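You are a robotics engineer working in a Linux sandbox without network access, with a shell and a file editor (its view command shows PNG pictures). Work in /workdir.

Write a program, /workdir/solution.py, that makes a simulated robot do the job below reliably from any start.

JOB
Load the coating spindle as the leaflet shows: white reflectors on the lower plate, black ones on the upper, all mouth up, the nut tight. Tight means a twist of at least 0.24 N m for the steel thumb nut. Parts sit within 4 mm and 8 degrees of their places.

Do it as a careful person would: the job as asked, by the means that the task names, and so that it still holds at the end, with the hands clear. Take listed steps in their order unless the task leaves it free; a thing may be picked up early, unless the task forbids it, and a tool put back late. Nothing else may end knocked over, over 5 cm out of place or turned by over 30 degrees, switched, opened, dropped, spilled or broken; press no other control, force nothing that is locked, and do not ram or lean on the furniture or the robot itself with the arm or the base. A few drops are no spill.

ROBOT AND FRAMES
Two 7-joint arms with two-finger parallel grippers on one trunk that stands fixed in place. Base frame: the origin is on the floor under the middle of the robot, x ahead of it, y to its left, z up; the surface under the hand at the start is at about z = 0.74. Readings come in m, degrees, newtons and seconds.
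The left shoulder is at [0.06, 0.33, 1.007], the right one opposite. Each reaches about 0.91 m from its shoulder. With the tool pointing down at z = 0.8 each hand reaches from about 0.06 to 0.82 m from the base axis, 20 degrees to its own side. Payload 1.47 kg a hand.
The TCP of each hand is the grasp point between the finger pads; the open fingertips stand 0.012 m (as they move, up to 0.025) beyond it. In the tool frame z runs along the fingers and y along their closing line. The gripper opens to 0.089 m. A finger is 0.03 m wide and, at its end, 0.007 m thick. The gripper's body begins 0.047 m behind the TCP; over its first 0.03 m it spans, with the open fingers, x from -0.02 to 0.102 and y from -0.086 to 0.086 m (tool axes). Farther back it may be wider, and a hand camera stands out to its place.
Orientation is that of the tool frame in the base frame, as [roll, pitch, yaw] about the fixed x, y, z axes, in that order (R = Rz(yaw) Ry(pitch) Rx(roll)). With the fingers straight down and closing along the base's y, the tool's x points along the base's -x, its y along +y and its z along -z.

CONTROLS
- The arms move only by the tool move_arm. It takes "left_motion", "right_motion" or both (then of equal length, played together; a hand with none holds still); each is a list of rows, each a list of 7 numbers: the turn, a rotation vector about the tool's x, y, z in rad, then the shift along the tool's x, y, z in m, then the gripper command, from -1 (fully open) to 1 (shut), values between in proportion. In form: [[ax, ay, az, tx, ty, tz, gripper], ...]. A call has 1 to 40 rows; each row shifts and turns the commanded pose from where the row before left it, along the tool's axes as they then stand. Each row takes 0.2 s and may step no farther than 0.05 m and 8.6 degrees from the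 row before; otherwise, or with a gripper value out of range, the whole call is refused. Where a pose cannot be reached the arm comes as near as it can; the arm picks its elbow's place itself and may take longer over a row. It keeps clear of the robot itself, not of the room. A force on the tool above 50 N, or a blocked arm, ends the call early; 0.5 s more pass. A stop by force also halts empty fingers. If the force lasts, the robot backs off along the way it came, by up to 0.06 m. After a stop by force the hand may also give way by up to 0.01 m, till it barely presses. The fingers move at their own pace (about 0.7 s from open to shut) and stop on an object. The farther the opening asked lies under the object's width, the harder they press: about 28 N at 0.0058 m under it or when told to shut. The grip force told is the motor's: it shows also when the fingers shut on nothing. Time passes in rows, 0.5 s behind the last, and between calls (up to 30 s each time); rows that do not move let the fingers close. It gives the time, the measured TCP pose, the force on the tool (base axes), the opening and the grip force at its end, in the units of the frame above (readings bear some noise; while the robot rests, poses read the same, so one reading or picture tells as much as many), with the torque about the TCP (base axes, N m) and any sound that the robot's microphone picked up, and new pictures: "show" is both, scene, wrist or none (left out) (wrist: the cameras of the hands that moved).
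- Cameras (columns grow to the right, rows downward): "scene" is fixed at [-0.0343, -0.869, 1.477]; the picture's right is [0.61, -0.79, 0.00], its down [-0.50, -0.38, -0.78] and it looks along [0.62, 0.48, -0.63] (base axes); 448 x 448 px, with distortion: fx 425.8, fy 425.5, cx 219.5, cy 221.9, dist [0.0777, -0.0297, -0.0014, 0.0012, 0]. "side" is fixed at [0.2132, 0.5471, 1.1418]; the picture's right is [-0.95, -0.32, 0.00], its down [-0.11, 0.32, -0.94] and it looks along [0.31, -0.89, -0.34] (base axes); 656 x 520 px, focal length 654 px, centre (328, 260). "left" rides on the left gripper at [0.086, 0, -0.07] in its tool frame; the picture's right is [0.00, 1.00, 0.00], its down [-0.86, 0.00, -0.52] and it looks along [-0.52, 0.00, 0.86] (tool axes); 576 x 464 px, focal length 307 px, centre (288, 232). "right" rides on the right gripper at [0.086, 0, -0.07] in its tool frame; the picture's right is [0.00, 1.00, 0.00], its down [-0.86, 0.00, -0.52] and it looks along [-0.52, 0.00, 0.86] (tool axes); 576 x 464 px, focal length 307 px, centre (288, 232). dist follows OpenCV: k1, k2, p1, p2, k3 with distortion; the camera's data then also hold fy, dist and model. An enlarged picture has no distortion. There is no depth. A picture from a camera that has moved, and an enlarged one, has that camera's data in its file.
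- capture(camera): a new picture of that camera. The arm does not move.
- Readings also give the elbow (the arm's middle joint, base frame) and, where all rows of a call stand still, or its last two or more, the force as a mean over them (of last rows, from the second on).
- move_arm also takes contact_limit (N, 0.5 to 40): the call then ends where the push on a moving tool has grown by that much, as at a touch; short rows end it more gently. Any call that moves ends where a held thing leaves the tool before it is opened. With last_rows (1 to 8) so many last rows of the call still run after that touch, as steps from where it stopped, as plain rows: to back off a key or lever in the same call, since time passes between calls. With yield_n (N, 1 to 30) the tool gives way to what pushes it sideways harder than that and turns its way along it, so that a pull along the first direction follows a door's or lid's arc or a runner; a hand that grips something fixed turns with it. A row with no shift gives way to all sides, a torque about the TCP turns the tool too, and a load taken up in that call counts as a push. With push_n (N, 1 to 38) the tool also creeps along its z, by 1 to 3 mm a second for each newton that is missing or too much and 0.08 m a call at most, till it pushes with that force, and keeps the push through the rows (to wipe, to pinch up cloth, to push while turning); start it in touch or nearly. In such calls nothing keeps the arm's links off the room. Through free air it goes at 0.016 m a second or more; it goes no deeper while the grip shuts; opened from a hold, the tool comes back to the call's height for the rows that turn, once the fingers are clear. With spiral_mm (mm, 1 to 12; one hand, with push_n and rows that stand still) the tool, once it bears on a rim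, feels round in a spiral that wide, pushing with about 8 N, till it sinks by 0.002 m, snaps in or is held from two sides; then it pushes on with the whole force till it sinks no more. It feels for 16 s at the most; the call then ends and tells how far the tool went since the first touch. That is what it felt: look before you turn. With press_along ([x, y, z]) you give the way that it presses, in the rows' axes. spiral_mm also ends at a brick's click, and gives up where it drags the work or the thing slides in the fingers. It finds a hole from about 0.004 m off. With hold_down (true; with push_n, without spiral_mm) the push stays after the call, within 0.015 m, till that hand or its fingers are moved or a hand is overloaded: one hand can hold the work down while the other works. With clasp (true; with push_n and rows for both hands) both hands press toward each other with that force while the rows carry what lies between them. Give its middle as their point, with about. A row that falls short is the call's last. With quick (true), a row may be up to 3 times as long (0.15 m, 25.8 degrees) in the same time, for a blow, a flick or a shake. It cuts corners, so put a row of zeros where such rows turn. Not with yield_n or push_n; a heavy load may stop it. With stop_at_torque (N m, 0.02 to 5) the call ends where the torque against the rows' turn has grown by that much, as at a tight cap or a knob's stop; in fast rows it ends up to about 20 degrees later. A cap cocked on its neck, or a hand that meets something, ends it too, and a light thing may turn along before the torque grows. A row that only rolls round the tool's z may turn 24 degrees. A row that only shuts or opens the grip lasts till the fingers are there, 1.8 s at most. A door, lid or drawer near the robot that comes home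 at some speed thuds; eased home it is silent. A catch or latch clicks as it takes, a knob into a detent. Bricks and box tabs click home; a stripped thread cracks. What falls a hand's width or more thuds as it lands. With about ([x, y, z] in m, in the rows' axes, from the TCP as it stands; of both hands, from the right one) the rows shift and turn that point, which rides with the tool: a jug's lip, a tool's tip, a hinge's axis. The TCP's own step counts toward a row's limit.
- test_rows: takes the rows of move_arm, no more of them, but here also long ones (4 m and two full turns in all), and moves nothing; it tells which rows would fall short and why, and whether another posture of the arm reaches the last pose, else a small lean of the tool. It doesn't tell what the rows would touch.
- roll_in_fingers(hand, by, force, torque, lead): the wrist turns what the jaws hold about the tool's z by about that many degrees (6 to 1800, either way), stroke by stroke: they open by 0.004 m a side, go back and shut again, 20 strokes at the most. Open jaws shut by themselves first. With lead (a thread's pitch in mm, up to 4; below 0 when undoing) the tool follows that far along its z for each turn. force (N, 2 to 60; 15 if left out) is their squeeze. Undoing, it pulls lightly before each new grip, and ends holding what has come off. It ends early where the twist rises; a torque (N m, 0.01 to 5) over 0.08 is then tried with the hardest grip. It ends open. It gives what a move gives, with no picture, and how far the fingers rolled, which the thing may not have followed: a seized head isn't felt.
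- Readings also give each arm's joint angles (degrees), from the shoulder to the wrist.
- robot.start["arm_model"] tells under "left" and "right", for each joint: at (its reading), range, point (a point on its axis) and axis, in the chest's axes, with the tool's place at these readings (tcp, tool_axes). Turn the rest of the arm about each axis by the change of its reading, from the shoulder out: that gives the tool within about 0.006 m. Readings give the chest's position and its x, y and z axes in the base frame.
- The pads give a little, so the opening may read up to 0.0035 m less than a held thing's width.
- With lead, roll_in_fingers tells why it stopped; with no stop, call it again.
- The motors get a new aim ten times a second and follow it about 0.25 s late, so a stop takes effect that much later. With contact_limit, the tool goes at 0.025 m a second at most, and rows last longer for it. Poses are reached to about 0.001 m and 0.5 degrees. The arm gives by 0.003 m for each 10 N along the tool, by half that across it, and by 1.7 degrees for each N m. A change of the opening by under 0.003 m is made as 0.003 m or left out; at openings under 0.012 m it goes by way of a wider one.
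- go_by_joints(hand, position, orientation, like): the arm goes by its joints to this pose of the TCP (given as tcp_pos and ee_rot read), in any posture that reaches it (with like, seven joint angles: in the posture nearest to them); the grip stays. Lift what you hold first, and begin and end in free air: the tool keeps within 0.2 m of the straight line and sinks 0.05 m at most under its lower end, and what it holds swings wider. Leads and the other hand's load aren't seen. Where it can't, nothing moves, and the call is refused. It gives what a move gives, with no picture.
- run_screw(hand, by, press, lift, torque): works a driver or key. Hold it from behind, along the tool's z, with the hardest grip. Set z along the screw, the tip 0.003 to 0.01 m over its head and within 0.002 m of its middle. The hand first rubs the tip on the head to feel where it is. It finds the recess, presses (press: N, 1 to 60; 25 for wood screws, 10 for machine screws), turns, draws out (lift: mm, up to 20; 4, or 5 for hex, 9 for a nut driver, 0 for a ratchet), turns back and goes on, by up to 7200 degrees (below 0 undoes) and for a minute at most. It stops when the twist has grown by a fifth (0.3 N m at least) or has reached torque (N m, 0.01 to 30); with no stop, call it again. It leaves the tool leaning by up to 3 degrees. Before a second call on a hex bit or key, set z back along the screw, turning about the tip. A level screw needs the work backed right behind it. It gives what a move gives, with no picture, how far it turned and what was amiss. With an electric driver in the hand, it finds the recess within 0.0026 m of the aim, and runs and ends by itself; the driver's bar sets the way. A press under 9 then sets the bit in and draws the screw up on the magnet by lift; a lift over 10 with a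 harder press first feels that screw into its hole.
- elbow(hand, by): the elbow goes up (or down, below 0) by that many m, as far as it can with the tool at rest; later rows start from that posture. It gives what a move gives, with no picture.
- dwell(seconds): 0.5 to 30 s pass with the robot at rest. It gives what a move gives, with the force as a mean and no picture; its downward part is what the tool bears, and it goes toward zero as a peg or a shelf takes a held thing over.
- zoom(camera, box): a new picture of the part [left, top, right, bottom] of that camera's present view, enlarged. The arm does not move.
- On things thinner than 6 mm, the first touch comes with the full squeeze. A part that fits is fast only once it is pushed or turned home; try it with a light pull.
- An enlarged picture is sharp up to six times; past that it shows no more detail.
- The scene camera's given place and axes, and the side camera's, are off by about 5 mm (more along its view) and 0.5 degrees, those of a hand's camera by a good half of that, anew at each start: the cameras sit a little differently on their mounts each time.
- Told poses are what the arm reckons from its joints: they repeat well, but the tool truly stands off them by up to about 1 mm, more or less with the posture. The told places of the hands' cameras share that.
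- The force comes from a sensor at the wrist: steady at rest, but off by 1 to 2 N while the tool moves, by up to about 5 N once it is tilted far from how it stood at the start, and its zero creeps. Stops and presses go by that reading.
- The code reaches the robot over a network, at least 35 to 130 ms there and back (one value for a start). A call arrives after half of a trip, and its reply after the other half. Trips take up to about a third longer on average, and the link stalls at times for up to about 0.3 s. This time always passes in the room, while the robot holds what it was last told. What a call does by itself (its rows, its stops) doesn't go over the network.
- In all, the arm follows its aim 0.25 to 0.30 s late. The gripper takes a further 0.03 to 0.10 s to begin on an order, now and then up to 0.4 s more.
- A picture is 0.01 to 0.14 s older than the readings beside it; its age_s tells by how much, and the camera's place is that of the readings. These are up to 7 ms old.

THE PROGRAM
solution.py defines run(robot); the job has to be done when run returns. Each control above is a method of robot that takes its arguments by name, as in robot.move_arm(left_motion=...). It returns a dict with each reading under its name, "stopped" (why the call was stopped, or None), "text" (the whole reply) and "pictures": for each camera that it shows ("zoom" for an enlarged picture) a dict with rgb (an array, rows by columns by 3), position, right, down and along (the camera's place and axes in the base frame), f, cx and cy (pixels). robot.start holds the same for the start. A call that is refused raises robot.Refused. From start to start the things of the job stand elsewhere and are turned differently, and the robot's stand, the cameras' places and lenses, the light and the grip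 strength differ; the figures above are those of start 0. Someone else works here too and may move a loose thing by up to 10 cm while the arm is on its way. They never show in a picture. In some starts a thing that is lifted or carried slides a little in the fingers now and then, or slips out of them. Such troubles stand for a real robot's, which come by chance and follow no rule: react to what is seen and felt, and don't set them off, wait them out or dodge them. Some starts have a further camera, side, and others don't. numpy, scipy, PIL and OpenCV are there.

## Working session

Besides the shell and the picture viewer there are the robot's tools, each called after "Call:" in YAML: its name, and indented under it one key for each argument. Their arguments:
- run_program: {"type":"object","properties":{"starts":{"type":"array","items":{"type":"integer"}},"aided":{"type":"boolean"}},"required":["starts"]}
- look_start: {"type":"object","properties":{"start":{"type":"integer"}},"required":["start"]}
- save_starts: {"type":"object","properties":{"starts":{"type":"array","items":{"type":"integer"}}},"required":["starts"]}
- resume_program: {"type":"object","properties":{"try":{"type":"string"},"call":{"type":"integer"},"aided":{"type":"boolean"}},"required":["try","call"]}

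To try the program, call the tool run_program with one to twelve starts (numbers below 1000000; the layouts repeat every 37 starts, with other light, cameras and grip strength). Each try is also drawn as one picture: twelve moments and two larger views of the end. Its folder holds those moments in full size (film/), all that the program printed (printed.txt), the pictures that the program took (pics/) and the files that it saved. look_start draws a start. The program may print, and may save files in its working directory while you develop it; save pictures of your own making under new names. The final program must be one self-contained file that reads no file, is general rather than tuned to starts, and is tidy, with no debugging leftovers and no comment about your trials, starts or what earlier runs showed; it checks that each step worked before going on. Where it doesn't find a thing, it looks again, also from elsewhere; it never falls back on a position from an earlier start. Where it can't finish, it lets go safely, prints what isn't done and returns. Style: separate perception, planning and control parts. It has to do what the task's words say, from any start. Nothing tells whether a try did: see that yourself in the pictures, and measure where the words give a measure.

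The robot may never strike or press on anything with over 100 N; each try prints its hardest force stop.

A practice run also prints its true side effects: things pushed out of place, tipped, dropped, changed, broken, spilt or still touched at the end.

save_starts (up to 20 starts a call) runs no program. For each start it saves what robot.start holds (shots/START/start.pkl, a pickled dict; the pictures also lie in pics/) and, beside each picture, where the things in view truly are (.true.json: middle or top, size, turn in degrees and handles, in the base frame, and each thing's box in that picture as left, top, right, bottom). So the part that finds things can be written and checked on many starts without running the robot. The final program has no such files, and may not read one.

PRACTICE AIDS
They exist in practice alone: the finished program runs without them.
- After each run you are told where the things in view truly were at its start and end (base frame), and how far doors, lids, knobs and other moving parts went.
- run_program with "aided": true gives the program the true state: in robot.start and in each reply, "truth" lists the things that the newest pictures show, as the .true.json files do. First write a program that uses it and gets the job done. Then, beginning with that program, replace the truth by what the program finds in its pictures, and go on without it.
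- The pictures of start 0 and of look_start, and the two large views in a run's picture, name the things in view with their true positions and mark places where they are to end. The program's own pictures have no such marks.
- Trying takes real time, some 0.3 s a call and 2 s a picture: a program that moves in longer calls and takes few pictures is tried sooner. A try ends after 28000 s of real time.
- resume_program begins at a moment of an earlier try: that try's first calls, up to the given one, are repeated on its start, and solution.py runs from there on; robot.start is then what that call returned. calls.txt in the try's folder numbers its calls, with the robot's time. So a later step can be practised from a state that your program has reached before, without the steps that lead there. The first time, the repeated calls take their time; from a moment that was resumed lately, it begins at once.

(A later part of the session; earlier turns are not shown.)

```bash
cd /workdir && cat src/a3_parts.py src/b3_stray.py
```

```text
PEGS = np.array([(40, 40, 13), (40, -40, 13), (-40, 40, 13), (-40, -40, 13)]) * MM
PEG_EDGES = [circle(r, z, peg[:2] / MM) for peg in PEGS for r, z in ((7, 22), (8.5, 20.5))]
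SPINDLE_SECTION = [(0, 0), (62, 0), (62, 14), (60, 16), (5, 16), (5, 105.5), (4, 112), (4, 149.6), (3, 151), (0, 151)]
TIP = Shape(SPINDLE_SECTION, [circle(3, 151), circle(4, 149.6)])
SHAFT = Shape(SPINDLE_SECTION, [circle(3, 151), circle(4, 149.6), *square(10.1, 105.5)])
PEG = Shape([(0, 0), (8.5, 0), (8.5, 7.5), (7, 9), (0, 9)], [circle(7, 9), circle(8.5, 7.5), circle(8.5, 0.1)])
REFLECTOR = Shape([(9, 0), (11.3, 0), (11.8, 0.8), (11.8, 6.5), (19.5, 15), (25.9, 25.2), (25.9, 32.6), (25.4, 33),
                   (23.4, 33), (22.6, 26), (9, 6.9)],
                  [circle(25.8, 32.8), circle(23.4, 33), circle(25.9, 25.2), circle(9, 6.9), circle(9, 0.7),
                   circle(11.8, 0.7)],
                  [((11.8, 0.8), (11.8, 6.5)), ((11.8, 6.5), (19.5, 15)), ((19.5, 15), (25.9, 25.2)),
                   ((25.9, 25.2), (25.9, 32.6))])
PLATE_SECTION = [(0, 0), (13, 0), (13, 10), (74, 10), (74, 13), (13, 13), (13, 27), (0, 27)]
SHIELD_SECTION = [(4.4, 0), (45, 0), (45, 1.6), (44.6, 2), (13, 2), (13, 13.4), (12.4, 14), (4.4, 14)]
SHIELD_EDGES = [circle(45, 1.6), circle(12.7, 13.7), circle(4.4, 14), circle(4.4, 0)]
CLEARANCE = 14 * MM  # how much wider than a part the fingers open to stand clear of it


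@dataclass(frozen=True, eq=False)
class Kind:
    """A kind of part; its frame has the origin in the middle of its foot and z up. In millimetres."""
    name: str
    count: int
    shape: Shape
    outline: tuple  # radius and height of the circle by which it is spotted
    columns: tuple  # (x, y, radius, top) of upright cylinders that enclose it
    band: tuple = ()  # width, lower and upper end of the wall by which it is held
    grip: tuple = ()  # when it stands upright: lowest height of the fingertips, how far over that they cross its axis
    rests: tuple = ()  # the leans in which it comes to rest, each with the slant from which it falls into that lean
    faintest: float = 0.33  # the least edge score at which it counts as seen where it is expected
    tipped: Shape = None  # its round edges from any side, where its shape gives only what shows from above

    @property
    def width(self):
        return self.band[0] * MM

    @property
    def opening(self):
        return self.width + CLEARANCE

    @property
    def pinch(self):
        return (self.band[1] + self.band[2]) / 2 * MM * UP

    @property
    def round_shape(self):
        return self.tipped or self.shape

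    @property
    def reversible(self):
        return self in (SPACER, RING)


SPINDLE = Kind("spindle", 1, Shape(SPINDLE_SECTION, [circle(62, 14), circle(60, 16), circle(62, 0)]),
               outline=(61.5, 14.5), columns=((0, 0, 62, 16), (0, 0, 7.2, 108), (0, 0, 4, 151)))
PLATE = Kind("tier plate", 2, Shape(PLATE_SECTION, [circle(74, 13), circle(13, 27), *square(10.9, 27), *PEG_EDGES]),
             outline=(74, 13), columns=((0, 0, 74, 13), (0, 0, 13, 27), *((*peg[:2] / MM, 8.5, 22) for peg in PEGS)),
             band=(26, 13, 27), grip=(14.7, 3), rests=((0, 6),), faintest=0.24,
             tipped=Shape(PLATE_SECTION, [circle(74, 13), circle(13, 27), circle(74, 10), circle(13, 0)]))
SPACER = Kind("brass spacer", 2,
              Shape([(7.7, 1), (8.7, 0), (11.4, 0), (12, 0.6), (12, 21.4), (11.4, 22), (8.7, 22), (7.7, 21)],
                    [circle(12, 21.4), circle(8.7, 22), circle(7.7, 21), circle(12, 0.6), circle(8.7, 0)],
                    [((12, 0.6), (12, 21.4))]),
              outline=(12, 21.4), columns=((0, 0, 12, 22),),
              band=(24, 1, 21), grip=(4, 4), rests=((0, 22), (90, 20)))
WHITE = Kind("white reflector", 4, REFLECTOR, outline=(25.8, 32.8), columns=((0, 0, 26, 33),),
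             band=(52, 25, 33), grip=(12, 12), rests=((0, 10), (60, 46), (180, 20)))
BLACK = replace(WHITE, name="black reflector")
SHIELD = Kind("shield disc", 1, Shape(SHIELD_SECTION, SHIELD_EDGES),
              outline=(45, 1.6), columns=((0, 0, 45, 2), (0, 0, 13, 14)),
              band=(26, 2, 13.5), grip=(3.4, 2.5), rests=((0, 15), (180, 5)),
              tipped=Shape(SHIELD_SECTION, SHIELD_EDGES + [circle(45, 0)]))
RING = Kind("lot ring", 1,
            Shape([(4.5, 1), (5.5, 0), (16.5, 0), (17, 0.5), (17, 9.5), (16.5, 10), (5.5, 10), (4.5, 9)],
                  [circle(17, 9.5), circle(5.5, 10), circle(4.5, 9), circle(17, 0.5), circle(5.5, 0)],
                  [((17, 0.5), (17, 9.5))]),
            outline=(17, 9.5), columns=((0, 0, 17, 10),),
            band=(34, 0.5, 9.5), grip=(1.5, 2), rests=((0, 40), (90, 8)))
NUT = Kind("thumb nut", 1,
           Shape([(4.15, 0.9), (5.3, 0), (9.6, 0), (9.6, 4), (15.5, 4), (15.5, 14), (4.15, 14)],
                 [circle(15.4, 13.8), circle(4.15, 14), circle(15.4, 4.1), circle(9.6, 0.2), circle(4.4, 0.6)],
                 [((15.5, 4), (15.5, 14)), ((9.6, 0), (9.6, 4))]),
           outline=(15.4, 13.8), columns=((0, 0, 16, 14),),
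           band=(31.5, 4, 14), grip=(3.5, 2.5), rests=((0, 32), (90, 12), (180, 30)))
KINDS = (SPINDLE, PLATE, SPACER, WHITE, BLACK, SHIELD, RING, NUT)

# The leaflet's steps: each part, and the height of its foot on the spindle in millimetres.
STEPS = [(PLATE, 16), (SPACER, 43), *[(WHITE, 29)] * 4, (PLATE, 65), (SPACER, 92), *[(BLACK, 78)] * 4,
         (SHIELD, 114), (RING, 128), (NUT, 138)]
THREAD_PITCH = 1.25  # in millimetres
THREAD_START = 8.5 * MM  # how high over its seat the nut stands when it meets the thread
SEEN_ON_SEAT = 4.5 * MM  # how far off its seat a seated part may appear, given the camera's and the arm's errors


@dataclass(eq=False)
class Part:
    kind: Kind
    pose: Frame
    score: float = 1.0
    sightings: list = field(default_factory=list)
    sure: bool = False  # whether it is known which way up it lies

    @property
    def middle(self):
        return self.pose.apply(self.kind.shape.middle)

    def distance(self, point):
        return float(np.linalg.norm((self.middle - point)[:2]))

    def overlaps(self, other):
        return self.distance(other.middle) < self.kind.shape.radius + other.kind.shape.radius - 8 * MM

    def columns(self):
        """(x, y, radius, top) in the base frame."""
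        if self.pose.lean > 5:
            points = self.pose.apply(self.kind.shape.points)
            return np.array([[*self.middle[:2], np.hypot(*(points - self.middle).T[:2]).max(), points[:, 2].max()]])
        local = np.array(self.kind.columns, float) * MM
        tops = self.pose.apply(local[:, [0, 1, 3]])
        return np.c_[tops[:, :2], local[:, 2], tops[:, 2]]

    def hides(self, points, eye):
        return self.kind.shape.hides(self.pose.local(points), self.pose.local(eye))


FULL_OPENING = 0.0887


def fingertip(opening):
    """How far the fingertips stand beyond the TCP; they swing on links."""
    return (np.sqrt(55 ** 2 - (opening / MM / 2 - 8.9) ** 2) - 30) * MM


def hand_boxes(opening):
    """Boxes (lowest corner, highest corner) that enclose the hand, in the tool frame; fingers first."""
    half, tip = opening / MM / 2, fingertip(opening) / MM
    knuckle_y, knuckle_z = 56 + 0.7 * half, -38 - 0.66 * half
    finger = [((-15.5, half, tip - 46), (15.5, half + 7, tip)),
              ((-9, half, tip - 50), (9, half + 14, tip - 10)),
              ((-15, min(half, 13), tip - 72), (15, half + 22, tip - 39)),
              ((-9, half, knuckle_z - 22), (9, knuckle_y, knuckle_z + 12))]
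    fingers = finger + [((a[0], -b[1], a[2]), (b[0], -a[1], b[2])) for a, b in finger]
    body = [((-24, -50, -62), (24, 50, -47)), ((-29, -52, -90), (29, 52, -62)), ((-38, -50, -200), (38, 50, -90))]
    fittings = [((-57, -18, -122), (-29, 18, -80)), ((71, -17, -97), (103, 17, -59)), ((38, -7, -135), (80, 7, -96))]
    return np.array(fingers + body + fittings) * MM


@dataclass
class Hand:
    """The hand at one moment, with what it holds."""
    pose: Frame
    opening: float
    held: Part = None

    def hides(self, points, eye):
        boxes = hand_boxes(self.opening)[:8]
        start, rays = self.pose.local(eye), self.pose.local(points) - self.pose.local(eye)
        rays = np.where(np.abs(rays) < 1e-9, 1e-9, rays)[:, None]
        low, high = (boxes[:, 0] - 1.5 * MM - start) / rays, (boxes[:, 1] + 1.5 * MM - start) / rays
        enter, leave = np.minimum(low, high).max(2), np.maximum(low, high).min(2)
        hidden = ((enter < leave) & (enter < 1) & (leave > 0)).any(1)
        return hidden | self.held.hides(points, eye) if self.held else hidden


LEAFLET_WIDTH, LEAFLET_DEPTH, LEAFLET_HEIGHT, LEAFLET_SLOPE = 0.436, 0.2, 0.27, np.tan(np.radians(59))
ROOM_BEHIND, ROOM_RIGHT, ROOM_LEFT = 0.37, 0.59, 0.7  # from the spindle to the walls and to the next bench


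class Scene:
    """What stands on the table. All of it counts as solid from its top down to the table."""

    def __init__(self, table):
        self.table = table
        self.unseen = SHAFT.height  # how high things may stand that aren't known yet
        self.leaflet = None
        self.spindle = None
        self.loaded = []
        self.loose = []
        self.blocked = []  # places of the table where a part couldn't be put down
        self.failed_grips = []

    def changed(self, without=(), loaded=()):
        other = copy(self)
        other.loose = [part for part in self.loose if part not in without]
        other.loaded = [part for part in self.loaded if part not in without] + list(loaded)
        return other

    def remove(self, part):
        (self.loose if part in self.loose else self.loaded).remove(part)

    def stands_on_table(self, pose):
        return pose.lean < 5 and pose.p[2] < self.table + 4 * MM

    def strays(self):
        """The loose parts that lie tipped over, or on other things."""
        return [part for part in self.loose if not self.stands_on_table(part.pose)]

    def open_seats(self):
        """The kind of part that the leaflet asks for next, and the poses in which it may sit."""
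        kind, height = STEPS[len(self.loaded)]
        if kind.shape is not REFLECTOR:
            return kind, [self.spindle.pose.shifted(height * MM * UP)]
        pegs = self.top_plate().pose.apply(PEGS)
        return kind, [Frame(peg) for peg in pegs if all(part.distance(peg) > 0.02 for part in self.open_tier())]

    def seat_under(self, part):
        """The open seat on which the part sits, or on whose thread; None if there is none."""
        kind, seats = self.open_seats()
        highest = SEEN_ON_SEAT + (THREAD_START if kind is NUT else 0)
        for seat in seats if part.kind is kind and part.pose.lean < 5 else ():
            if part.distance(seat.p) < SEEN_ON_SEAT and -SEEN_ON_SEAT < part.pose.p[2] - seat.p[2] < highest:
                return seat
        return None

    def top_plate(self):
        """The loaded plate that nothing covers yet, or None."""
        wide = [part for part in self.loaded if part.kind in (PLATE, SHIELD)]
        return wide[-1] if wide and wide[-1].kind is PLATE else None

    def open_tier(self):
        """The seated reflectors that nothing covers yet."""
        return [part for part in self.loaded if part.kind.shape is REFLECTOR and part.kind is self.loaded[-1].kind]

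    def count(self, kind):
        return sum(part.kind is kind for part in self.loose + self.loaded)

    def has_too_many(self, kind):
        return self.count(kind) > kind.count

    def missing(self):
        """The kinds of which fewer parts are known than the leaflet asks for."""
        return [kind for kind in KINDS[1:] if self.count(kind) < kind.count]

    def fixtures(self):
        return [self.spindle] + self.loaded if self.spindle else []

    def parts(self):
        return self.fixtures() + self.loose

    def ground(self, points, margin, parts=None):
        """The height of what stands under each point or within the margin beside it."""
        x, y = points[..., 0].astype(np.float32), points[..., 1].astype(np.float32)
        height = np.zeros_like(x)
        if self.leaflet:
            u, v = np.moveaxis(self.leaflet.local(points)[..., :2], -1, 0)
            over = (u > -margin) & (u < LEAFLET_DEPTH + margin) & (np.abs(v) < LEAFLET_WIDTH / 2 + margin)
            height[over] = self.table + np.minimum((u[over] + margin / 2) * LEAFLET_SLOPE, LEAFLET_HEIGHT)
        if self.spindle:
            u, v = x - self.spindle.pose.p[0], y - self.spindle.pose.p[1]
            height[(u > ROOM_BEHIND - margin) | (v < margin - ROOM_RIGHT) | (v > ROOM_LEFT - margin)] = self.table + 1
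        low, high = np.array([x.min(), y.min()]) - margin, np.array([x.max(), y.max()]) + margin
        for part in self.parts() if parts is None else parts:
            if part.distance(np.r_[np.clip(part.middle[:2], low, high), 0]) < 1.4 * part.kind.shape.radius:
                for cx, cy, radius, top in part.columns().astype(np.float32):
                    over = (x - cx) ** 2 + (y - cy) ** 2 < (radius + margin) ** 2
                    height[over] = np.maximum(height[over], top)
        return height

    def lift(self, points, margin):
        """By how much each set of points has to rise to clear all things by the margin (below 0: it does)."""
        return (self.ground(points, margin) + margin - points[..., 2]).max(-1)

    def lift_over_all(self, points, margin):
        """The same, also counting things that may stand anywhere unseen."""
        return np.maximum(self.lift(points, margin), self.table + self.unseen + margin - points[..., 2].min(-1))

    def is_free(self, place):
        """Whether neither the spindle nor the leaflet stands there."""
        return self.ground(place[None], 0.0, self.fixtures()[:1])[0] == 0

    def hides(self, points, eye, parts=None, margin=0.0):
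        """Which points the leaflet or the parts hide from the eye; unless told, the spindle and its load."""
        rays = points[:, None] + np.linspace(0.01, 0.8, 40)[:, None] ** 1.5 * (eye - points)[:, None]
        return (self.ground(rays, margin, parts or self.fixtures()) > rays[..., 2]).any(1)


def odd_places(views, scene):
    """Places of the table where the views show corners and curves of something unknown, the clearest first."""
    cell, (x, y, _) = 1.25 * MM, scene.spindle.pose.p
    grid = level_grid(x + np.arange(-0.39, 0.3, cell), y + np.arange(-0.55, 0.55, cell), scene.table)
    coarse, unrest, counts = grid[2::4, 2::4], np.zeros(grid.shape[:2]), np.zeros(grid.shape[:2])
    for view in views:
        points = coarse.reshape(-1, 3)
        shown = view.shows(points)
        shown[shown] = ~scene.hides(points[shown], view.pose.p, scene.parts(), 4 * MM)
        shown = cv2.resize(shown.reshape(coarse.shape[:2]).astype(np.float32), grid.shape[1::-1]) > 0.99
        moments = edge_moments(view.colours(grid, 0.5), shown, 30)
        xx, yy, xy = (cv2.GaussianBlur(moment, (0, 0), 7) for moment in moments)
        unrest += shown * (xx + yy - np.hypot(xx - yy, 2 * xy))
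        counts += shown
    unrest /= np.maximum(counts, 1)
    peaks = (unrest > 0.1) & (unrest == cv2.dilate(unrest, np.ones((61, 61))))
    return sorted(zip(unrest[peaks], grid[peaks]), key=lambda hint: -hint[0])


def unknown_edges(view, scene, directions=8):
    """For each direction, how clearly the pixels show an edge across it that is none of a known part's; in percent."""
    pixels = np.stack(np.meshgrid(*map(np.arange, view.size)), -1)
    strength = np.array([view.edge_strength(pixels, toward(180 * i / directions)[:2], 0.9, levelled=True)
                         for i in range(directions)])
    known = np.zeros(pixels.shape[:2], np.uint8)
    for part in scene.parts():
        points, normals = visible_edges(view, part.kind.shape, part.pose)
        for pixel, along in zip(view.project(part.pose.apply(points)), normals[:, ::-1] * [1, -1]):
            ends = (pixel + np.outer([-1.2 * MM, 1.2 * MM], along) * view.scale(part.pose.p)).round().astype(int)
            cv2.line(known, tuple(ends[0]), tuple(ends[1]), 1, 2)
    if scene.leaflet:
        corners = [(x, side * (LEAFLET_WIDTH / 2 + 0.01), z) for side in (-1, 1)
                   for x, z in ((-0.01, 0), (LEAFLET_DEPTH, 0), (LEAFLET_DEPTH / 2, LEAFLET_DEPTH / 2 * LEAFLET_SLOPE))]
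        cv2.fillConvexPoly(known, cv2.convexHull(view.project(scene.leaflet.apply(corners)).astype(np.int32)), 1)
    strength = 100 * (strength - np.roll(strength, directions // 2, 0)) * (known == 0)
    return np.array([cv2.dilate(image.astype(np.int16), np.ones((3, 3))) for image in strength])


@lru_cache(maxsize=None)
def edges_from(shape, slant):
    return shape.edges(shape.middle + 0.3 * turn("y", slant) @ UP)


def edge_pixels(view, shape, pose, directions):
    """Direction, row and column of each edge point that a round shape at that pose shows."""
    eye = pose.local(view.pose.p) - shape.middle
    points, tangents = edges_from(shape, 4 * round(np.degrees(np.arctan2(np.hypot(*eye[:2]), eye[2])) / 4))
    facing = Frame(pose.p, pose.R @ turn("z", bearing(eye)))
    x, y = view.normals(facing.apply(points), tangents @ facing.R.T).T
    columns, rows = view.project(facing.apply(points)).round().astype(int).T
    return (np.arctan2(y, x) / np.pi * directions).round().astype(int) % directions, rows, columns


def bearing_bonus(scene, kind, middles, under, lean):
    """Favours the middles at which a part of that lean rests on the table, and bans those where it would float."""
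    bottoms = middles[:, 2] - kind.shape.depth(lean) - kind.shape.middle[2] * np.cos(np.radians(lean))
    on_table = (np.abs(bottoms - scene.table) < 4 * MM) & any(lean == rest for rest, _ in kind.rests)
    on_things = (bottoms > scene.table - 4 * MM) & (bottoms < under + 4 * MM)
    return np.select([on_table, on_things], [0.02, 0], -np.inf)


def sweep(views, edges, scene, kind, middles):
    """Tries such a part every way up at each of the middles; gives the best place for each way up."""
    shape, centre, pad, found = kind.round_shape, middles.mean(0), 400, []
    under, lookups = scene.ground(middles, shape.radius), []
    for view, images in zip(views, edges):
        shifts = (view.project(middles) - view.project(centre)).round().astype(int)[:, ::-1]
        images = np.pad(images, ((0, 0), (pad, pad), (pad, pad)))
        windows = np.lib.stride_tricks.sliding_window_view(images, np.ptp(shifts, axis=0) + 1, (1, 2))
        lookups.append((view, windows, shifts.min(0) + pad, tuple((shifts - shifts.min(0)).T)))
    for lean in range(0, 181, 10):
        bonus = bearing_bonus(scene, kind, middles, under, lean)
        spins = np.linspace(0, 360, int(32 * np.sin(np.radians(lean))) + 1, endpoint=False)
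        for spin in spins if bonus.max() >= 0 else ():
            pose, scores = Frame(centre, turn("yz", (lean, spin))) @ Frame(-shape.middle), bonus.copy()
            for view, windows, corner, shifts in lookups:
                directions, rows, columns = edge_pixels(view, shape, pose, len(windows))
                sums = windows[directions, rows + corner[0], columns + corner[1]].sum(0, np.int16)
                scores += sums[shifts] / (100 * len(rows) * len(views))
            found.append(Part(kind, pose.shifted(middles[scores.argmax()] - centre), scores.max()))
    return found


def has_colour(views, kind, pose):
    body = pose.apply(0.8 * (kind.shape.points - kind.shape.middle) + kind.shape.middle)
    tints = [tint for view in views if np.isfinite(tint := view.tint(body)).all()]
    if not tints:
        return False
    brightness, yellowness = np.median(tints, axis=0)
    if kind in (SPACER, RING):
        return yellowness > 0.4
    return yellowness < 0.4 and (brightness < -0.35 if kind is BLACK else brightness > -0.7 or kind is not WHITE)


def fit_stray(views, kind, guess):
    """A part that may lie any way up, near the guess."""
    return fit_shape(views, kind.round_shape, guess, np.r_[[5 * MM] * 3, [0.15] * 3], kind.shape.radius / 8)


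def spot_stray(views, scene, kind, places):
    """What looks most like such a part, any way up on the table or on other things near the places; or None."""
    radius, reach, guesses = kind.shape.radius, 0.045, []
    coarse = [view.shrunk(min(18 / radius / view.scale(places[0]), 1)) for view in views]
    edges = [unknown_edges(view, scene) for view in coarse]
    level, upright = np.arange(-reach, reach, radius / 9), np.arange(0, 0.032, radius / 9)
    block = np.stack(np.meshgrid(level, level, upright), -1).reshape(-1, 3)
    for place in places:
        top = np.clip(scene.ground(place[None], reach + 0.01)[0], scene.table, scene.table + SHAFT.height)
        for height in np.arange(scene.table, top + min(radius, 0.03), 0.032):
            guesses += sweep(coarse, edges, scene, kind, np.r_[place[:2], height] + block)
    found = None
    for guess in sorted(guesses, key=lambda part: -part.score)[:8]:
        fit = fit_stray(views, kind, guess.pose)
        part = Part(kind, fit.pose, (guess.score + fit.score) / 2, sure=True)
        dbg("      stray", kind.name, guess.score, part.middle * 1000, part.pose.lean, bearing(part.pose.R[:, 2]), fit.score) #DBG
        known = any(np.linalg.norm(other.middle - part.middle) < 8 * MM for other in scene.parts())
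        sunk = fit.pose.p[2] - kind.shape.depth(fit.pose.lean) < scene.table - 7 * MM
        if fit.score > 0.25 and not known and not sunk and has_colour(views, kind, fit.pose):
            found = found if found and found.score > part.score else part
    if found and kind.reversible and found.pose.lean > 90:
        found.pose = found.pose @ Frame(kind.shape.height * UP, turn("y", 180))
    return found
```

```bash
cd /workdir && cat src/b2_spot.py; cat tr.sh; ls runs | tail -20
```

```text
@dataclass
class Fit:
    """A shape's pose as measured, and how well the picture bears out its visible edges, from 0 to 1."""
    pose: Frame
    score: float
    seen: int


def best_shift(view, shape, pose, reach, axes=np.eye(3)):
    """The pose, shifted within reach along the first two axes, that best meets the picture's edges; and its score."""
    points, normals = visible_edges(view, shape, pose)
    if not len(points):
        return pose, 0.0
    span = reach * view.scale(pose.p)
    steps = np.linspace(-reach, reach, 2 * int(np.clip(span, 3, 14)) + 1)
    shifts = np.stack(np.meshgrid(steps, steps), -1).reshape(-1, 2) @ axes[:, :2].T
    pixels = view.project(pose.apply(points) + shifts[:, None])
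    score = view.edge_strength(pixels, normals, 0.9 if span < 16 else 1.6, levelled=True).mean(1)
    return pose.shifted(shifts[score.argmax()]), score.max()


def edge_score(view, shape, pose):
    """How well the picture shows the shape's visible edges at that pose, from 0 to 1."""
    points, normals = visible_edges(view, shape, pose)
    if not len(points):
        return 0.0
    slack = np.linspace(-0.2 * MM, 0.2 * MM, 7)[:, None, None] * view.scale(pose.p)
    pixels = view.project(pose.apply(points)) + slack * normals
    return float(view.edge_strength(pixels, normals, 0.9, levelled=True).max(0).mean())


def best_of(scored_poses):
    return max(scored_poses, key=lambda scored: scored[1])


def best_yaw(view, shape, pose, reach):
    """The best shift and turn about its axis for a shape with a square's symmetry, and their score."""
    turned = [Frame(pose.p, pose.R @ turn("z", yaw)) for yaw in range(-45, 45, 3)]
    return best_of(best_shift(view, shape, each, reach) for each in turned)


def fit_shape(views, shape, guess, doubt, reach=1.2 * MM, axes=np.eye(3)):
    """Moves the shape from the guess onto the pictures' edges.

    doubt is how far off the guess may be: three shifts along the axes and three turns about them.
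    """
    def moved(x):
        return guess.nudged(np.r_[axes @ (x * doubt)[:3], axes @ (x * doubt)[3:]])

    def misses_at(x):
        return np.concatenate([match.misses(moved(x)) for match in matches])

    x = np.zeros(6)
    for width in np.geomspace(reach, 0.5 * MM, 4 + int(reach / MM / 2)):
        matches = [match_edges(view, shape, moved(x), width) for view in views]
        weights = np.concatenate([match.weights for match in matches])
        for _ in range(3):
            misses = misses_at(x)
            slopes = np.array([misses_at(x + step) - misses for step in 1e-3 * np.eye(6)]) / 1e-3
            trust = 10 * weights / (1 + (misses / (0.5 * width / MM)) ** 2) ** 2
            x = x - np.linalg.solve(slopes * trust @ slopes.T + np.eye(6), slopes * trust @ misses + x)
    return Fit(moved(x), np.mean([edge_score(view, shape, moved(x)) for view in views]), sum(m.sought for m in matches))


def level_grid(xs, ys, z):
    return np.stack(np.meshgrid(xs, ys, [z]), -1)[:, :, 0]


def flatten(view, z, cell):
    """The picture laid flat on the level plane at height z: its grid, its colours and where it shows."""
    eye = view.pose.p
    span = min(1.2 * (eye[2] - z) + 0.05, 0.4)
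    steps = np.arange(-span, span, cell)
    grid = level_grid(eye[0] + steps, eye[1] + steps, z)
    colours = view.colours(grid, max(0.45 * cell * view.f / (eye[2] - z), 0.5))
    coarse = grid[::4, ::4]
    shown = view.shows(coarse.reshape(-1, 3)).reshape(coarse.shape[:2]).astype(np.uint8)
    return grid, colours, cv2.resize(shown, grid.shape[1::-1], interpolation=cv2.INTER_NEAREST) > 0


def edge_moments(colours, shown, grains):
    """The products of a picture's gradients (xx, yy, xy), levelled where they pass that many times the grain."""
    smooth = cv2.GaussianBlur(np.sqrt(colours), (0, 0), 0.8)
    dx, dy = cv2.Sobel(smooth, -1, 1, 0), cv2.Sobel(smooth, -1, 0, 1)
    xx, yy, xy = (dx * dx).sum(2), (dy * dy).sum(2), (dx * dy).sum(2)
    return np.array([xx, yy, xy]) * shown / (xx + yy + grains * (np.median((xx + yy)[shown]) + 0.003))


def find_circles(view, radius, z):
    """The middles of what may be level circles of that radius and height."""
    cell = max(0.8 * MM, radius / 32)
    grid, colours, shown = flatten(view, z, cell)
    if shown.sum() < 100:
        return []
    xx, yy, xy = edge_moments(colours, shown, 6)
    u, v = np.meshgrid(*[np.arange(-int(radius / cell) - 2, int(radius / cell) + 3)] * 2)
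    rim = np.exp(-(np.hypot(u, v) - radius / cell) ** 2)
    rim, angle = rim / rim.sum(), 2 * np.arctan2(v, u)

    def gather(image, kernel):
        return cv2.filter2D(image.astype(np.float32), -1, kernel, borderType=cv2.BORDER_CONSTANT)

    score = gather(xx - yy, rim * np.cos(angle)) + gather(2 * xy, rim * np.sin(angle))
    score /= np.maximum(gather(shown, rim), 0.75)
    peaks = (score > 0.45) & (score == cv2.dilate(score, np.ones((11, 11))))
    return list(grid[peaks])


def looks_like(view, kind, pose):
    """Whether the colours at that place suit the kind."""
    def tint(radius, z):
        return view.tint(pose.apply(circle(radius, z)[0] * MM))

    if kind is SPINDLE:
        return tint(40, 16)[1] < -0.18
    if kind is PLATE:
        pegs = view.tint(pose.apply((PEGS[:, None] + circle(4, 9)[0] * MM).reshape(-1, 3)))
        return pegs[1] > 0.5 and abs(tint(30, 13)[1]) < 0.35
    if kind is SPACER:
        return tint(10.2, 22)[1] > 0.45 and tint(15, 22)[1] < 0.6 * tint(10.2, 22)[1]
    if kind is RING:
        return min(tint(8, 10)[1], tint(14.5, 10)[1]) > 0.6
    if kind is BLACK:
        return tint(20, 33)[0] < -0.68
    if kind is WHITE:
        return tint(20, 33)[0] >= -0.68 and abs(tint(20, 33)[1]) < 0.35
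    top, hole = tint(9, 14), tint(2, 14)
    return abs(top[1]) < 0.35 and top[0] > -0.9 and hole[0] < top[0] - 0.15


UPRIGHT = np.array([5 * MM, 5 * MM, 0.01 * MM, 1e-5, 1e-5, 0.1])


def fit_upright(view, kind, place):
    """A part of that kind standing near that place."""
    pose, _ = best_shift(view, kind.shape, Frame(place), 6 * MM)
    if kind is PLATE:
        pose, _ = best_yaw(view, kind.shape, pose, 1.5 * MM)
    return fit_shape([view], kind.shape, pose, UPRIGHT)


def fit_shaft(view, guess, reach):
    """The spindle's pose, from the tip of its shaft and the top of its square."""
    corners = [guess.shifted(reach / 2 * np.array([x, y, 0])) for x in (-1, 1) for y in (-1, 1)]
    pose, _ = best_of(best_shift(view, SHAFT, corner, reach / 2) for corner in corners)
    pose, _ = best_yaw(view, SHAFT, pose, 0.6 * MM)
    return fit_shape([view], SHAFT, pose, np.array([2 * MM, 2 * MM, 1.5 * MM, 1e-5, 1e-5, 0.1]), 0.7 * MM)


def fit_mark(view, shape, guess):
    """A peg or the shaft's tip, whose place is roughly known."""
    pose, _ = best_shift(view, shape, guess, (4 if shape is PEG else 1.5) * MM)
    return fit_shape([view], shape, pose, UPRIGHT, 0.6 * MM)


def fit_on_shaft(views, plate):
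    """The pose of a loaded plate, which may have turned on the shaft, from its pegs and what sits on them."""
    def likeness(pose):
        return sum(max(edge_score(view, shape, Frame(peg)) for shape in (PEG, REFLECTOR))
                   for peg in pose.apply(PEGS) for view in views)

    return max((Frame(plate.p, turn("z", plate.yaw + yaw)) for yaw in np.arange(-12, 12.1, 0.75)), key=likeness)


def fit_held(view, kind, guess):
    """The pose of the part in the fingers, which is roughly known."""
    view.hand = replace(view.hand, held=None)
    pose, _ = best_shift(view, kind.shape, guess, 2.5 * MM)
    doubt = np.array([2 * MM, 2 * MM, 2 * MM, 0.02, 0.05, 0.02])
    return fit_shape([view], kind.shape, pose, doubt, 1.0 * MM, view.hand.pose.R)


def find_held(view, kind, guess):
    """The rough pose of a part that may have slid far along the pads, or swung between them."""
    view.hand = replace(view.hand, held=None)
    axes, pinch = view.hand.pose.R, Frame(np.array([0, 0, kind.shape.height - 5 * MM]))
    swung = [(guess @ pinch).nudged(np.r_[0, 0, 0, np.radians(angle) * axes[:, 1]]) @ pinch.inverse()
             for angle in range(-24, 25, 4)]
    pose, _ = best_of(best_shift(view, kind.shape, each, 12 * MM, axes[:, ::2]) for each in swung)
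    return best_yaw(view, kind.shape, pose, 1.5 * MM)[0] if kind is PLATE else pose


def fit_on_thread(view, seat):
    """The nut, somewhere between the shaft's tip and its seat."""
    along_shaft = np.c_[UP, 0.1 * view.pose.R[:, 0]]
    pose, _ = best_shift(view, NUT.shape, seat.shifted(4 * MM * UP), 6 * MM, along_shaft)
    return fit_shape([view], NUT.shape, pose, np.array([0.3 * MM, 0.3 * MM, 3 * MM, 1e-5, 1e-5, 1e-5]), 0.8 * MM)


def in_plain_view(view, scene, kind, place):
    """Whether most of the outline of such a part would show, standing there."""
    outline = place + circle(*kind.outline)[0][::3] * MM
    shown, covers = view.shows(outline), scene.fixtures() + scene.strays()
    return shown.mean() > 0.75 and (shown & ~scene.hides(outline, view.pose.p, covers)).mean() > 0.75


def spot_parts(view, scene, kinds=KINDS[1:]):
    """The parts that stand upright on the table in this view."""
    found = []
    for kind in kinds:
        radius, height = np.array(kind.outline) * MM
        for middle in find_circles(view, radius, scene.table + height):
            place = middle - height * UP
            if scene.is_free(place) and in_plain_view(view, scene, kind, place):
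                fit = fit_upright(view, kind, place)
                if fit.score > (0.2 if kind is SPINDLE else 0.34) and looks_like(view, kind, fit.pose):
                    found.append(Part(kind, fit.pose, fit.score))
    kept = []
    for part in sorted(found, key=lambda each: -each.score):
        if not any(part.overlaps(other) for other in kept):
            kept.append(part)
    return kept


def update_scene(scene, view):
    """Brings the parts that stand on the table up to date with a view."""
    strays = [part for part in scene.strays() if not scene.has_too_many(part.kind)]
    spotted = [new for new in spot_parts(view, scene) if not any(new.overlaps(stray) for stray in strays)]
    for part in scene.changed(without=strays).loose:
        again = [new for new in spotted if new.kind is part.kind and new.distance(part.pose.p) < 12 * MM]
        if again:
            spotted.remove(again[0])
            part.pose, part.score = again[0].pose, max(part.score, again[0].score)
            part.sightings.append(Sighting.of(view, part.pose.p + part.kind.outline[1] * MM * UP))
        elif in_plain_view(view, scene, part.kind, part.pose.p):
            fit = fit_upright(view, part.kind, part.pose.p)
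            if fit.score < 0.28 or any(new.overlaps(part) and new.score > fit.score for new in spotted):
                scene.remove(part)
                dbg('   GONE', part.kind.name, part.pose.p * 1000, fit.score) #DBG
    for new in spotted:
        rivals = [old for old in scene.loose if old.overlaps(new)]
        if all(new.score > max(old.score, fit_upright(view, old.kind, old.pose.p).score) for old in rivals):
            new.sightings.append(Sighting.of(view, new.pose.p + new.kind.outline[1] * MM * UP))
            dbg('   NEW', new.kind.name, new.pose.p * 1000, new.score, [old.kind.name for old in scene.loose if old.overlaps(new)]) #DBG
            scene.loose = [old for old in scene.loose if old not in rivals] + [new]
    for part in sorted(scene.loose, key=lambda each: each.score):
        if part.score < 0.42 and scene.has_too_many(part.kind):
            scene.remove(part)
            dbg('   SURPLUS', part.kind.name, part.pose.p * 1000, part.score) #DBG


def find_seated(view, kind, seat):
    """The part of that kind, if the view shows one on that seat."""
    fit = fit_upright(view, kind, seat.p)
    dbg_view(view, "seated " + kind.name, [(kind.shape, fit.pose, (0, 0, 255))]) #DBG
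    dbg("   seated", rel(fit.pose, seat)[:3], fit.pose.yaw, fit.score, fit.seen) #DBG
    seated = fit.score > kind.faintest and fit.seen > 40 and np.linalg.norm(fit.pose.p - seat.p) < SEEN_ON_SEAT
    return Part(kind, Frame(seat.p, fit.pose.R)) if seated else None


def find_leaflet(views, table):
    """The middle of the leaflet's white lower edge, with x pointing behind it; None if it isn't seen."""
    cell = 2 * MM
    grid = level_grid(np.arange(0.4, 1.15, cell), np.arange(-1.0, 0.6, cell), table)
    steps, counts = np.zeros(grid.shape[:2], np.float32), np.zeros(grid.shape[:2], np.float32)
    for view in views:
        shown = view.shows(grid[::4, ::4].reshape(-1, 3), 12).reshape(grid[::4, ::4].shape[:2]).astype(np.uint8)
        shown = cv2.resize(shown, grid.shape[1::-1], interpolation=cv2.INTER_NEAREST)
        white = cv2.remap(np.log(view.rgb.min(2) + np.float32(6)), view.project(grid).astype(np.float32), None,
                          cv2.INTER_LINEAR)
        white = np.pad(white, ((0, 0), (6, 2)), mode="edge")
        beyond, before = np.maximum(white[:, 7:-1], white[:, 8:]), np.maximum(white[:, 4:-4], white[:, :-8])
        steps += shown * (np.clip(beyond - before, 0, 0.25) / 0.25 - 0.3)
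        counts += shown
    steps /= np.maximum(counts, 1)
    best, leaflet = 0.35, None
    for yaw in np.arange(-20, 20.1, 0.5):
        half = (LEAFLET_WIDTH / 2 / cell * toward(yaw + 90)[:2]).round().astype(int)
        line = cv2.line(np.zeros((241, 241), np.float32), tuple(120 - half), tuple(120 + half), 1)
        score = cv2.filter2D(steps, -1, line / line.sum(), borderType=cv2.BORDER_CONSTANT)
        if score.max() > best:
            best, leaflet = score.max(), Frame(grid.reshape(-1, 3)[score.argmax()], turn("z", yaw))
    return leaflet


@dataclass
class Sighting:
    """Where a camera, at its told pose, saw a point at a known height."""
    told: Frame
    slope: np.ndarray
    height: float
    doubt: float

    @classmethod
    def of(cls, view, point, height=None):
        local = view.pose.local(point)
        return cls(view.told, local[:2] / local[2], height or point[2], np.hypot(0.25 / view.f, 0.08 * MM / local[2]))


def calibrate(parts):
    """How the camera sits off its told place, from parts seen from several sides; also sets their places."""
    marks = [(i, sighting) for i, part in enumerate(parts) for sighting in part.sightings]
    if not marks:
        return np.zeros(6)
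    index = np.array([i for i, _ in marks])
    eyes, axes = np.array([s.told.p for _, s in marks]), np.array([s.told.R for _, s in marks])
    slopes, heights, doubts = (np.array([getattr(s, name) for _, s in marks]) for name in ("slope", "height", "doubt"))
    station = np.unique(eyes.round(3), axis=0, return_inverse=True)[1].ravel()
    places = np.array([part.pose.p[:2] for part in parts])
    mount_doubt = np.r_[[3 * MM] * 3, [np.radians(0.4)] * 3]

    def unpack(x):
        shifts, arm_errors = np.split(x[7:], [2 * len(parts)])
        return x[:6] * mount_doubt, x[6] * MM, shifts.reshape(-1, 2) * 0.02, arm_errors.reshape(-1, 3) * 0.4 * MM

    def misses(x):
        mount, rise, shifts, arm_errors = unpack(x)
        points = np.c_[(places + shifts)[index], heights + rise]
        local = ORIGIN.nudged(mount).local(np.einsum("ni,nij->nj", points - eyes - arm_errors[station], axes))
        off = ((local[:, :2] / local[:, 2:] - slopes) / doubts[:, None]).ravel()
        return np.r_[2 * np.sign(off) * np.sqrt(np.log1p((off / 2) ** 2)), x]

    mount, _, shifts, _ = unpack(least_squares(misses, np.zeros(7 + 2 * len(parts) + 3 * (station.max() + 1))).x)
    for part, place in zip(parts, places + shifts):
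        part.pose = Frame(np.r_[place, part.pose.p[2]], part.pose.R)
    return mount
#!/bin/bash
# tr.sh RUN FROM_CALL TO_CALL : short trace
awk -v a=$2 -v b=$3 '{n=substr($2,2)+0} n>=a && n<=b' runs/$1/log.txt | grep -aE "${4:-PICK|DROP|TROUBLE|TRUTH|identify|SEARCH|hints|seated|GONE|NEW|grasp|view .* (found|close)}" | sed -E 's/ +/ /g; s/np.float64//g; s/array//g; s/ raw//; s/reflector/r./g; s/from tcp.*//' | cut -c1-170
030_start114
030_start117
030_start120
030_start123
030_start127
030_start130
030_start133
030_start136
030_start141
030_start143
030_start146
031_start133
034_start130
034_start207
034_start209
034_start211
034_start220
034_start221
034_start226
034_start230
```

```bash
cd /workdir && ./tr.sh 034_start209 0 2000 | cut -c1-150 | head -150
```

```text
 20.2 #14 NEW black r. [ 452.82 -608.48 740. ] 0.66 []
 20.2 #14 NEW brass spacer [ 553.59 -645.27 740. ] 0.52 []
 20.2 #14 NEW black r. [ 486.02 -525.13 740. ] 0.48 []
 20.2 #14 NEW black r. [ 566.09 -515. 740. ] 0.47 []
 20.2 #14 NEW tier plate [ 684.85 -558.44 740. ] 0.61 []
 20.2 #14 NEW tier plate [ 690.75 -209.77 740. ] 0.61 []
 20.2 #14 NEW thumb nut [764.9 10.8 740. ] 0.59 []
 20.2 #14 NEW shield disc [630.32 -14.45 740. ] 0.52 []
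 20.2 #14 NEW lot ring [489.72 -82.52 740. ] 0.70 []
 20.2 #14 NEW white r. [384.61 -46.41 740. ] 0.51 []
 20.2 #14 NEW white r. [ 524.65 -200.36 740. ] 0.51 []
 20.2 #14 NEW brass spacer [ 434.46 -309.75 740. ] 0.53 []
 20.2 #14 NEW white r. [ 466.04 -390.98 740. ] 0.50 []
 20.2 #14 NEW white r. [ 363.17 -176.05 740. ] 0.45 []
 39.1 #19 NEW black r. [ 370.29 -457.04 740. ] 0.52 []
 46.6 #26 PICK tier plate [ 688.28 -560.12 740. ] lean 0.00 [-55. 35. 0.] [32.01 35. 0. ] loads True 9.21
 59.5 #33 grasp tier plate w 26.10 25.80 [-0.5, -0.1, 0.4]
 60.9 #34 TRUTH tier plate [ 689. -561. 806.] yaw -87.00 tilt 0 
 63.3 #35 TRUTH tier plate [ 659. -474. 925.] yaw -46.00 tilt 0 
 65.4 #36 TRUTH tier plate [ 627. -413. 925.] yaw -14.00 tilt 0 
 66.5 #37 TRUTH tier plate [ 611. -389. 925.] yaw 0.00 tilt 0 
 67.3 #38 TRUTH tier plate [ 610. -389. 920.] yaw 0.00 tilt 0 
 69.5 #43 TRUTH tier plate [ 611. -389. 908.] yaw 0.00 tilt 0 
 75.9 #44 TRUTH tier plate [ 610. -390. 770.] yaw 0.00 tilt 0 
 78.2 #47 view 18 seated tier plate
 78.2 #47 seated [-0.39 -0.49 -0. ] -0.14 0.50 285
 78.2 #47 PICK brass spacer [ 550.38 -648.29 740. ] lean 0.00 [-35. 44. 0.] [-15. 44. 0.] loads True 8.67
 89.0 #54 TRUTH brass spacer [ 502. -670. 751.] yaw 158.00 tilt 0 
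 92.2 #56 grasp brass spacer w 17.10 0.00 [-0.4, 0.0, 0.0]
 94.5 #58 TROUBLE the fingers missed the brass spacer
 101.4 #62 view 20 close
 106.5 #64 view 21 close
 108.5 #66 view 22 close
 111.0 #68 view 23 close
 113.3 #69 TRUTH folded blue shorts [544. 469. 764.] yaw -89.00 tilt 0 
 113.3 #70 view 24 close
 115.9 #72 view 25 close
 115.9 #72 identify [ 550.3 -648.34 751. ] ('brass spacer', ([ 504.76, -672.23, 753.7 ]), 3, -11, (0.4))
 115.9 #72 view 26 found
 115.9 #72 PICK brass spacer [ 435.26 -305.69 740. ] lean 0.00 [-50. 35. 0.] [-40. 35. 0.] loads True 9.59
 130.4 #78 grasp brass spacer w 23.20 25.30 [-0.1, 0.2, 0.2]
 131.8 #79 TRUTH brass spacer [ 435. -306. 804.] yaw 147.00 tilt 0 
 133.5 #80 TRUTH brass spacer [ 589. -377. 922.] yaw 156.00 tilt 0 
 135.2 #81 TRUTH brass spacer [ 610. -390. 922.] yaw 157.00 tilt 0 
 136.0 #82 TRUTH brass spacer [ 611. -390. 917.] yaw 157.00 tilt 0 
 137.8 #85 TRUTH brass spacer [ 610. -390. 906.] yaw 157.00 tilt 0 
 146.3 #90 TRUTH brass spacer [ 610. -390. 794.] yaw 157.00 tilt 0 
 148.6 #93 view 29 seated brass spacer
 148.6 #93 seated [-0.4 -0.32 -0. ] -3.45 0.48 121
 148.6 #93 PICK white r. [ 466.69 -388.34 740. ] lean 0.00 [-10. -0. 0.] [15. -0. 0.] loads True 1.66
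 162.4 #102 grasp white r. w 51.60 24.80 [0.1, 0.1, 0.2]
 163.7 #103 TRUTH white r. [ 466. -389. 810.] yaw -67.00 tilt 0 
 165.2 #104 TRUTH white r. [ 577. -369. 928.] yaw -52.00 tilt 0 
 166.3 #105 TRUTH white r. [ 638. -352. 928.] yaw -44.00 tilt 0 
 167.3 #106 TRUTH white r. [ 650. -348. 842.] yaw -42.00 tilt 0 
 168.1 #107 TRUTH white r. [ 650. -348. 825.] yaw -42.00 tilt 0 
 169.2 #110 TRUTH white r. [ 649. -351. 825.] yaw -42.00 tilt 0 
 170.2 #111 TRUTH white r. [ 649. -350. 798.] yaw -42.00 tilt 0 
 172.3 #113 TRUTH white r. [ 650. -350. 784.] yaw -42.00 tilt 0 
 174.5 #116 view 33 seated white r.
 174.5 #116 seated [-0.25 -2.22 0. ] 0.18 0.56 228
 174.5 #116 PICK white r. [ 523.32 -197.18 740. ] lean 0.00 [15. -0. 0.] [-75. -0. 0.] loads True 2.08
 184.1 #121 grasp white r. w 51.30 25.00 [-0.3, -0.2, 0.2]
 185.3 #122 TRUTH white r. [ 522. -197. 809.] yaw -172.00 tilt 0 
 186.8 #123 TRUTH white r. [ 646. -309. 756.] yaw -57.00 tilt 180 
 188.4 #124 TROUBLE the white r. has left the fingers
 191.7 #127 view 35 close
 196.0 #129 view 36 close
 198.6 #131 view 37 close
 198.6 #131 view 38 seated white r.
 198.6 #131 seated [ 0.02 -1.35 0. ] -1.25 0.62 229
 198.6 #131 view 39 seated white r.
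 198.6 #131 seated [-0.68 -1.43 0. ] 0.03 0.61 230
 198.6 #131 view 40 seated white r.
 198.6 #131 seated [-0.51 -1.36 0. ] -2.64 0.62 231
 198.6 #131 SEARCH ['white r.']
 225.9 #143 hints [(0.58, ([ 658., -304.])), (0.3, ([ 650., -349.])), (0.25, ([ 480., -641.])), (0.16, ([ 389., -199.])), (0.14, ([415., -67.])), (0.1
 230.9 #145 view 47 close
 232.5 #147 view 48 close
 235.1 #149 view 49 close
 235.1 #149 identify [ 657.61 -304.35 740. ] ('white r.', ([ 645.65, -308.32, 756.89]), 179, -6, (0.51))
 235.1 #149 view 50 found
 235.1 #149 hints [(0.3, ([ 650., -349.])), (0.25, ([ 480., -641.])), (0.2, ([ 689., -306.])), (0.16, ([ 389., -199.])), (0.14, ([415., -67.])), (0.12
 235.1 #149 PICK white r. [ 645.31 -308.28 773.39] lean 178.83 [74.72 0.18 -1.15] [15. -0. 0.] loads False 24.02
 247.9 #155 grasp white r. w 50.80 20.40 [0.1, 0.2, -0.1]
 249.3 #156 TRUTH white r. [ 649. -355. 788.] yaw -40.00 tilt 20 
 249.3 #156 TRUTH white r. [ 644. -315. 831.] yaw -50.00 tilt 134 
 251.5 #157 TRUTH white r. [ 512. -226. 803.] yaw -110.00 tilt 134 
 252.3 #158 TRUTH white r. [ 512. -226. 787.] yaw -110.00 tilt 134 
 254.1 #159 TRUTH white r. [ 513. -226. 771.] yaw -114.00 tilt 142 
 256.5 #161 TRUTH white r. [ 514. -225. 767.] yaw -116.00 tilt 149 
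 257.5 #162 TROUBLE something is in the way of putting the white r. down
 258.6 #163 TRUTH white r. [ 514. -226. 807.] yaw -116.00 tilt 151 
 259.9 #164 TRUTH white r. [486. 29. 806.] yaw -91.00 tilt 151 
 260.8 #165 TRUTH white r. [486. 28. 791.] yaw -91.00 tilt 151 
 262.9 #166 TRUTH white r. [487. 29. 767.] yaw -93.00 tilt 159 
 265.4 #168 TRUTH white r. [490. 32. 758.] yaw -95.00 tilt 175 
 273.0 #175 view 51 close
 277.4 #177 view 52 close
 279.9 #179 view 53 close
 279.9 #179 view 54 seated white r.
 279.9 #179 seated [-2.24 -6.46 0. ] 0.83 0.34 229
 279.9 #179 view 55 seated white r.
 279.9 #179 seated [-1.04 -5.22 0. ] 0.00 0.36 230
 279.9 #179 view 56 seated white r.
 279.9 #179 seated [ 1.05 -6.16 -0. ] 1.00 0.32 231
 279.9 #179 TROUBLE off peg white r.
 282.9 #181 view 57 close
 284.4 #183 view 58 close
 286.2 #185 view 59 close
 286.2 #185 identify [489.22 29.99 756.95] ('white r.', ([489.45, 31.37, 755.77]), 179, -54, (0.67))
 286.2 #185 view 60 found
 286.2 #185 SEARCH ['white r.']
 310.5 #197 hints [(0.3, ([ 650., -349.])), (0.25, ([ 480., -641.])), (0.16, ([ 393., -197.])), (0.15, ([416., -62.])), (0.14, ([ 510., -554.])), (0.1
 315.0 #199 view 67 close
 319.4 #201 view 68 close
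 321.3 #203 view 69 close
 321.3 #203 identify [ 650.02 -349.25 803. ] ('white r.', ([ 649.7 , -355.03, 788.21]), 20, -88, (0.55))
 321.3 #203 view 70 found
 321.3 #203 hints [(0.3, ([ 650., -349.])), (0.25, ([ 480., -641.])), (0.16, ([ 393., -197.])), (0.15, ([416., -62.])), (0.14, ([ 510., -554.])), (0.1
 321.3 #203 PICK white r. [ 649.47 -349.39 772.71] lean 20.00 [73.92 -1.07 6.6 ] [ 10. -20. 0.] loads False 0.47
 343.2 #208 grasp white r. w 51.60 25.40 [-0.1, 0.2, 0.4]
 357.0 #218 view 71 close
 361.3 #220 view 72 close
 363.1 #222 view 73 close
 365.8 #224 view 74 close
 367.4 #226 view 75 close
 370.1 #228 view 76 close
 370.1 #228 identify [ 601.9 -630.37 756.5 ] ('white r.', ([ 601.91, -630.02, 756.64]), 0, -104, (0.75))
 370.1 #228 view 77 found
 370.1 #228 PICK lot ring [488.81 -78.69 740. ] lean 0.00 [30. -0. 0.] [-10. -0. 0.] loads False 0.02
 382.0 #234 grasp lot ring w 33.10 25.20 [-0.2, 0.3, 0.2]
 395.6 #243 view 79 close
 400.0 #245 view 80 close
 401.8 #247 view 81 close
 401.8 #247 PICK white r. [383.22 -42.27 740. ] lean 0.00 [40. -0. 0.] [-35. -0. 0.] loads False 0.01
 411.5 #253 grasp white r. w 50.80 19.60 [-0.3, 0.4, 0.2]
 424.7 #263 view 83 close
 429.0 #265 view 84 close
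 430.8 #267 view 85 close
 430.8 #267 PICK shield disc [633.98 -13.15 740. ] lean 0.00 [30. -0. 0.] [-45. -0. 0.] loads False 0.03
 443.0 #273 grasp shield disc w 25.50 24.80 [-0.2, 0.7, 0.0]
 461.4 #286 view 87 close
 466.5 #288 view 88 close
 468.5 #290 view 89 close
 496.1 #302 TROUBLE the part that is needed can't be taken
 500.4 #304 view 96 close
 504.8 #306 view 97 close
 506.7 #308 view 98 close
 510.5 #310 view 99 close
```

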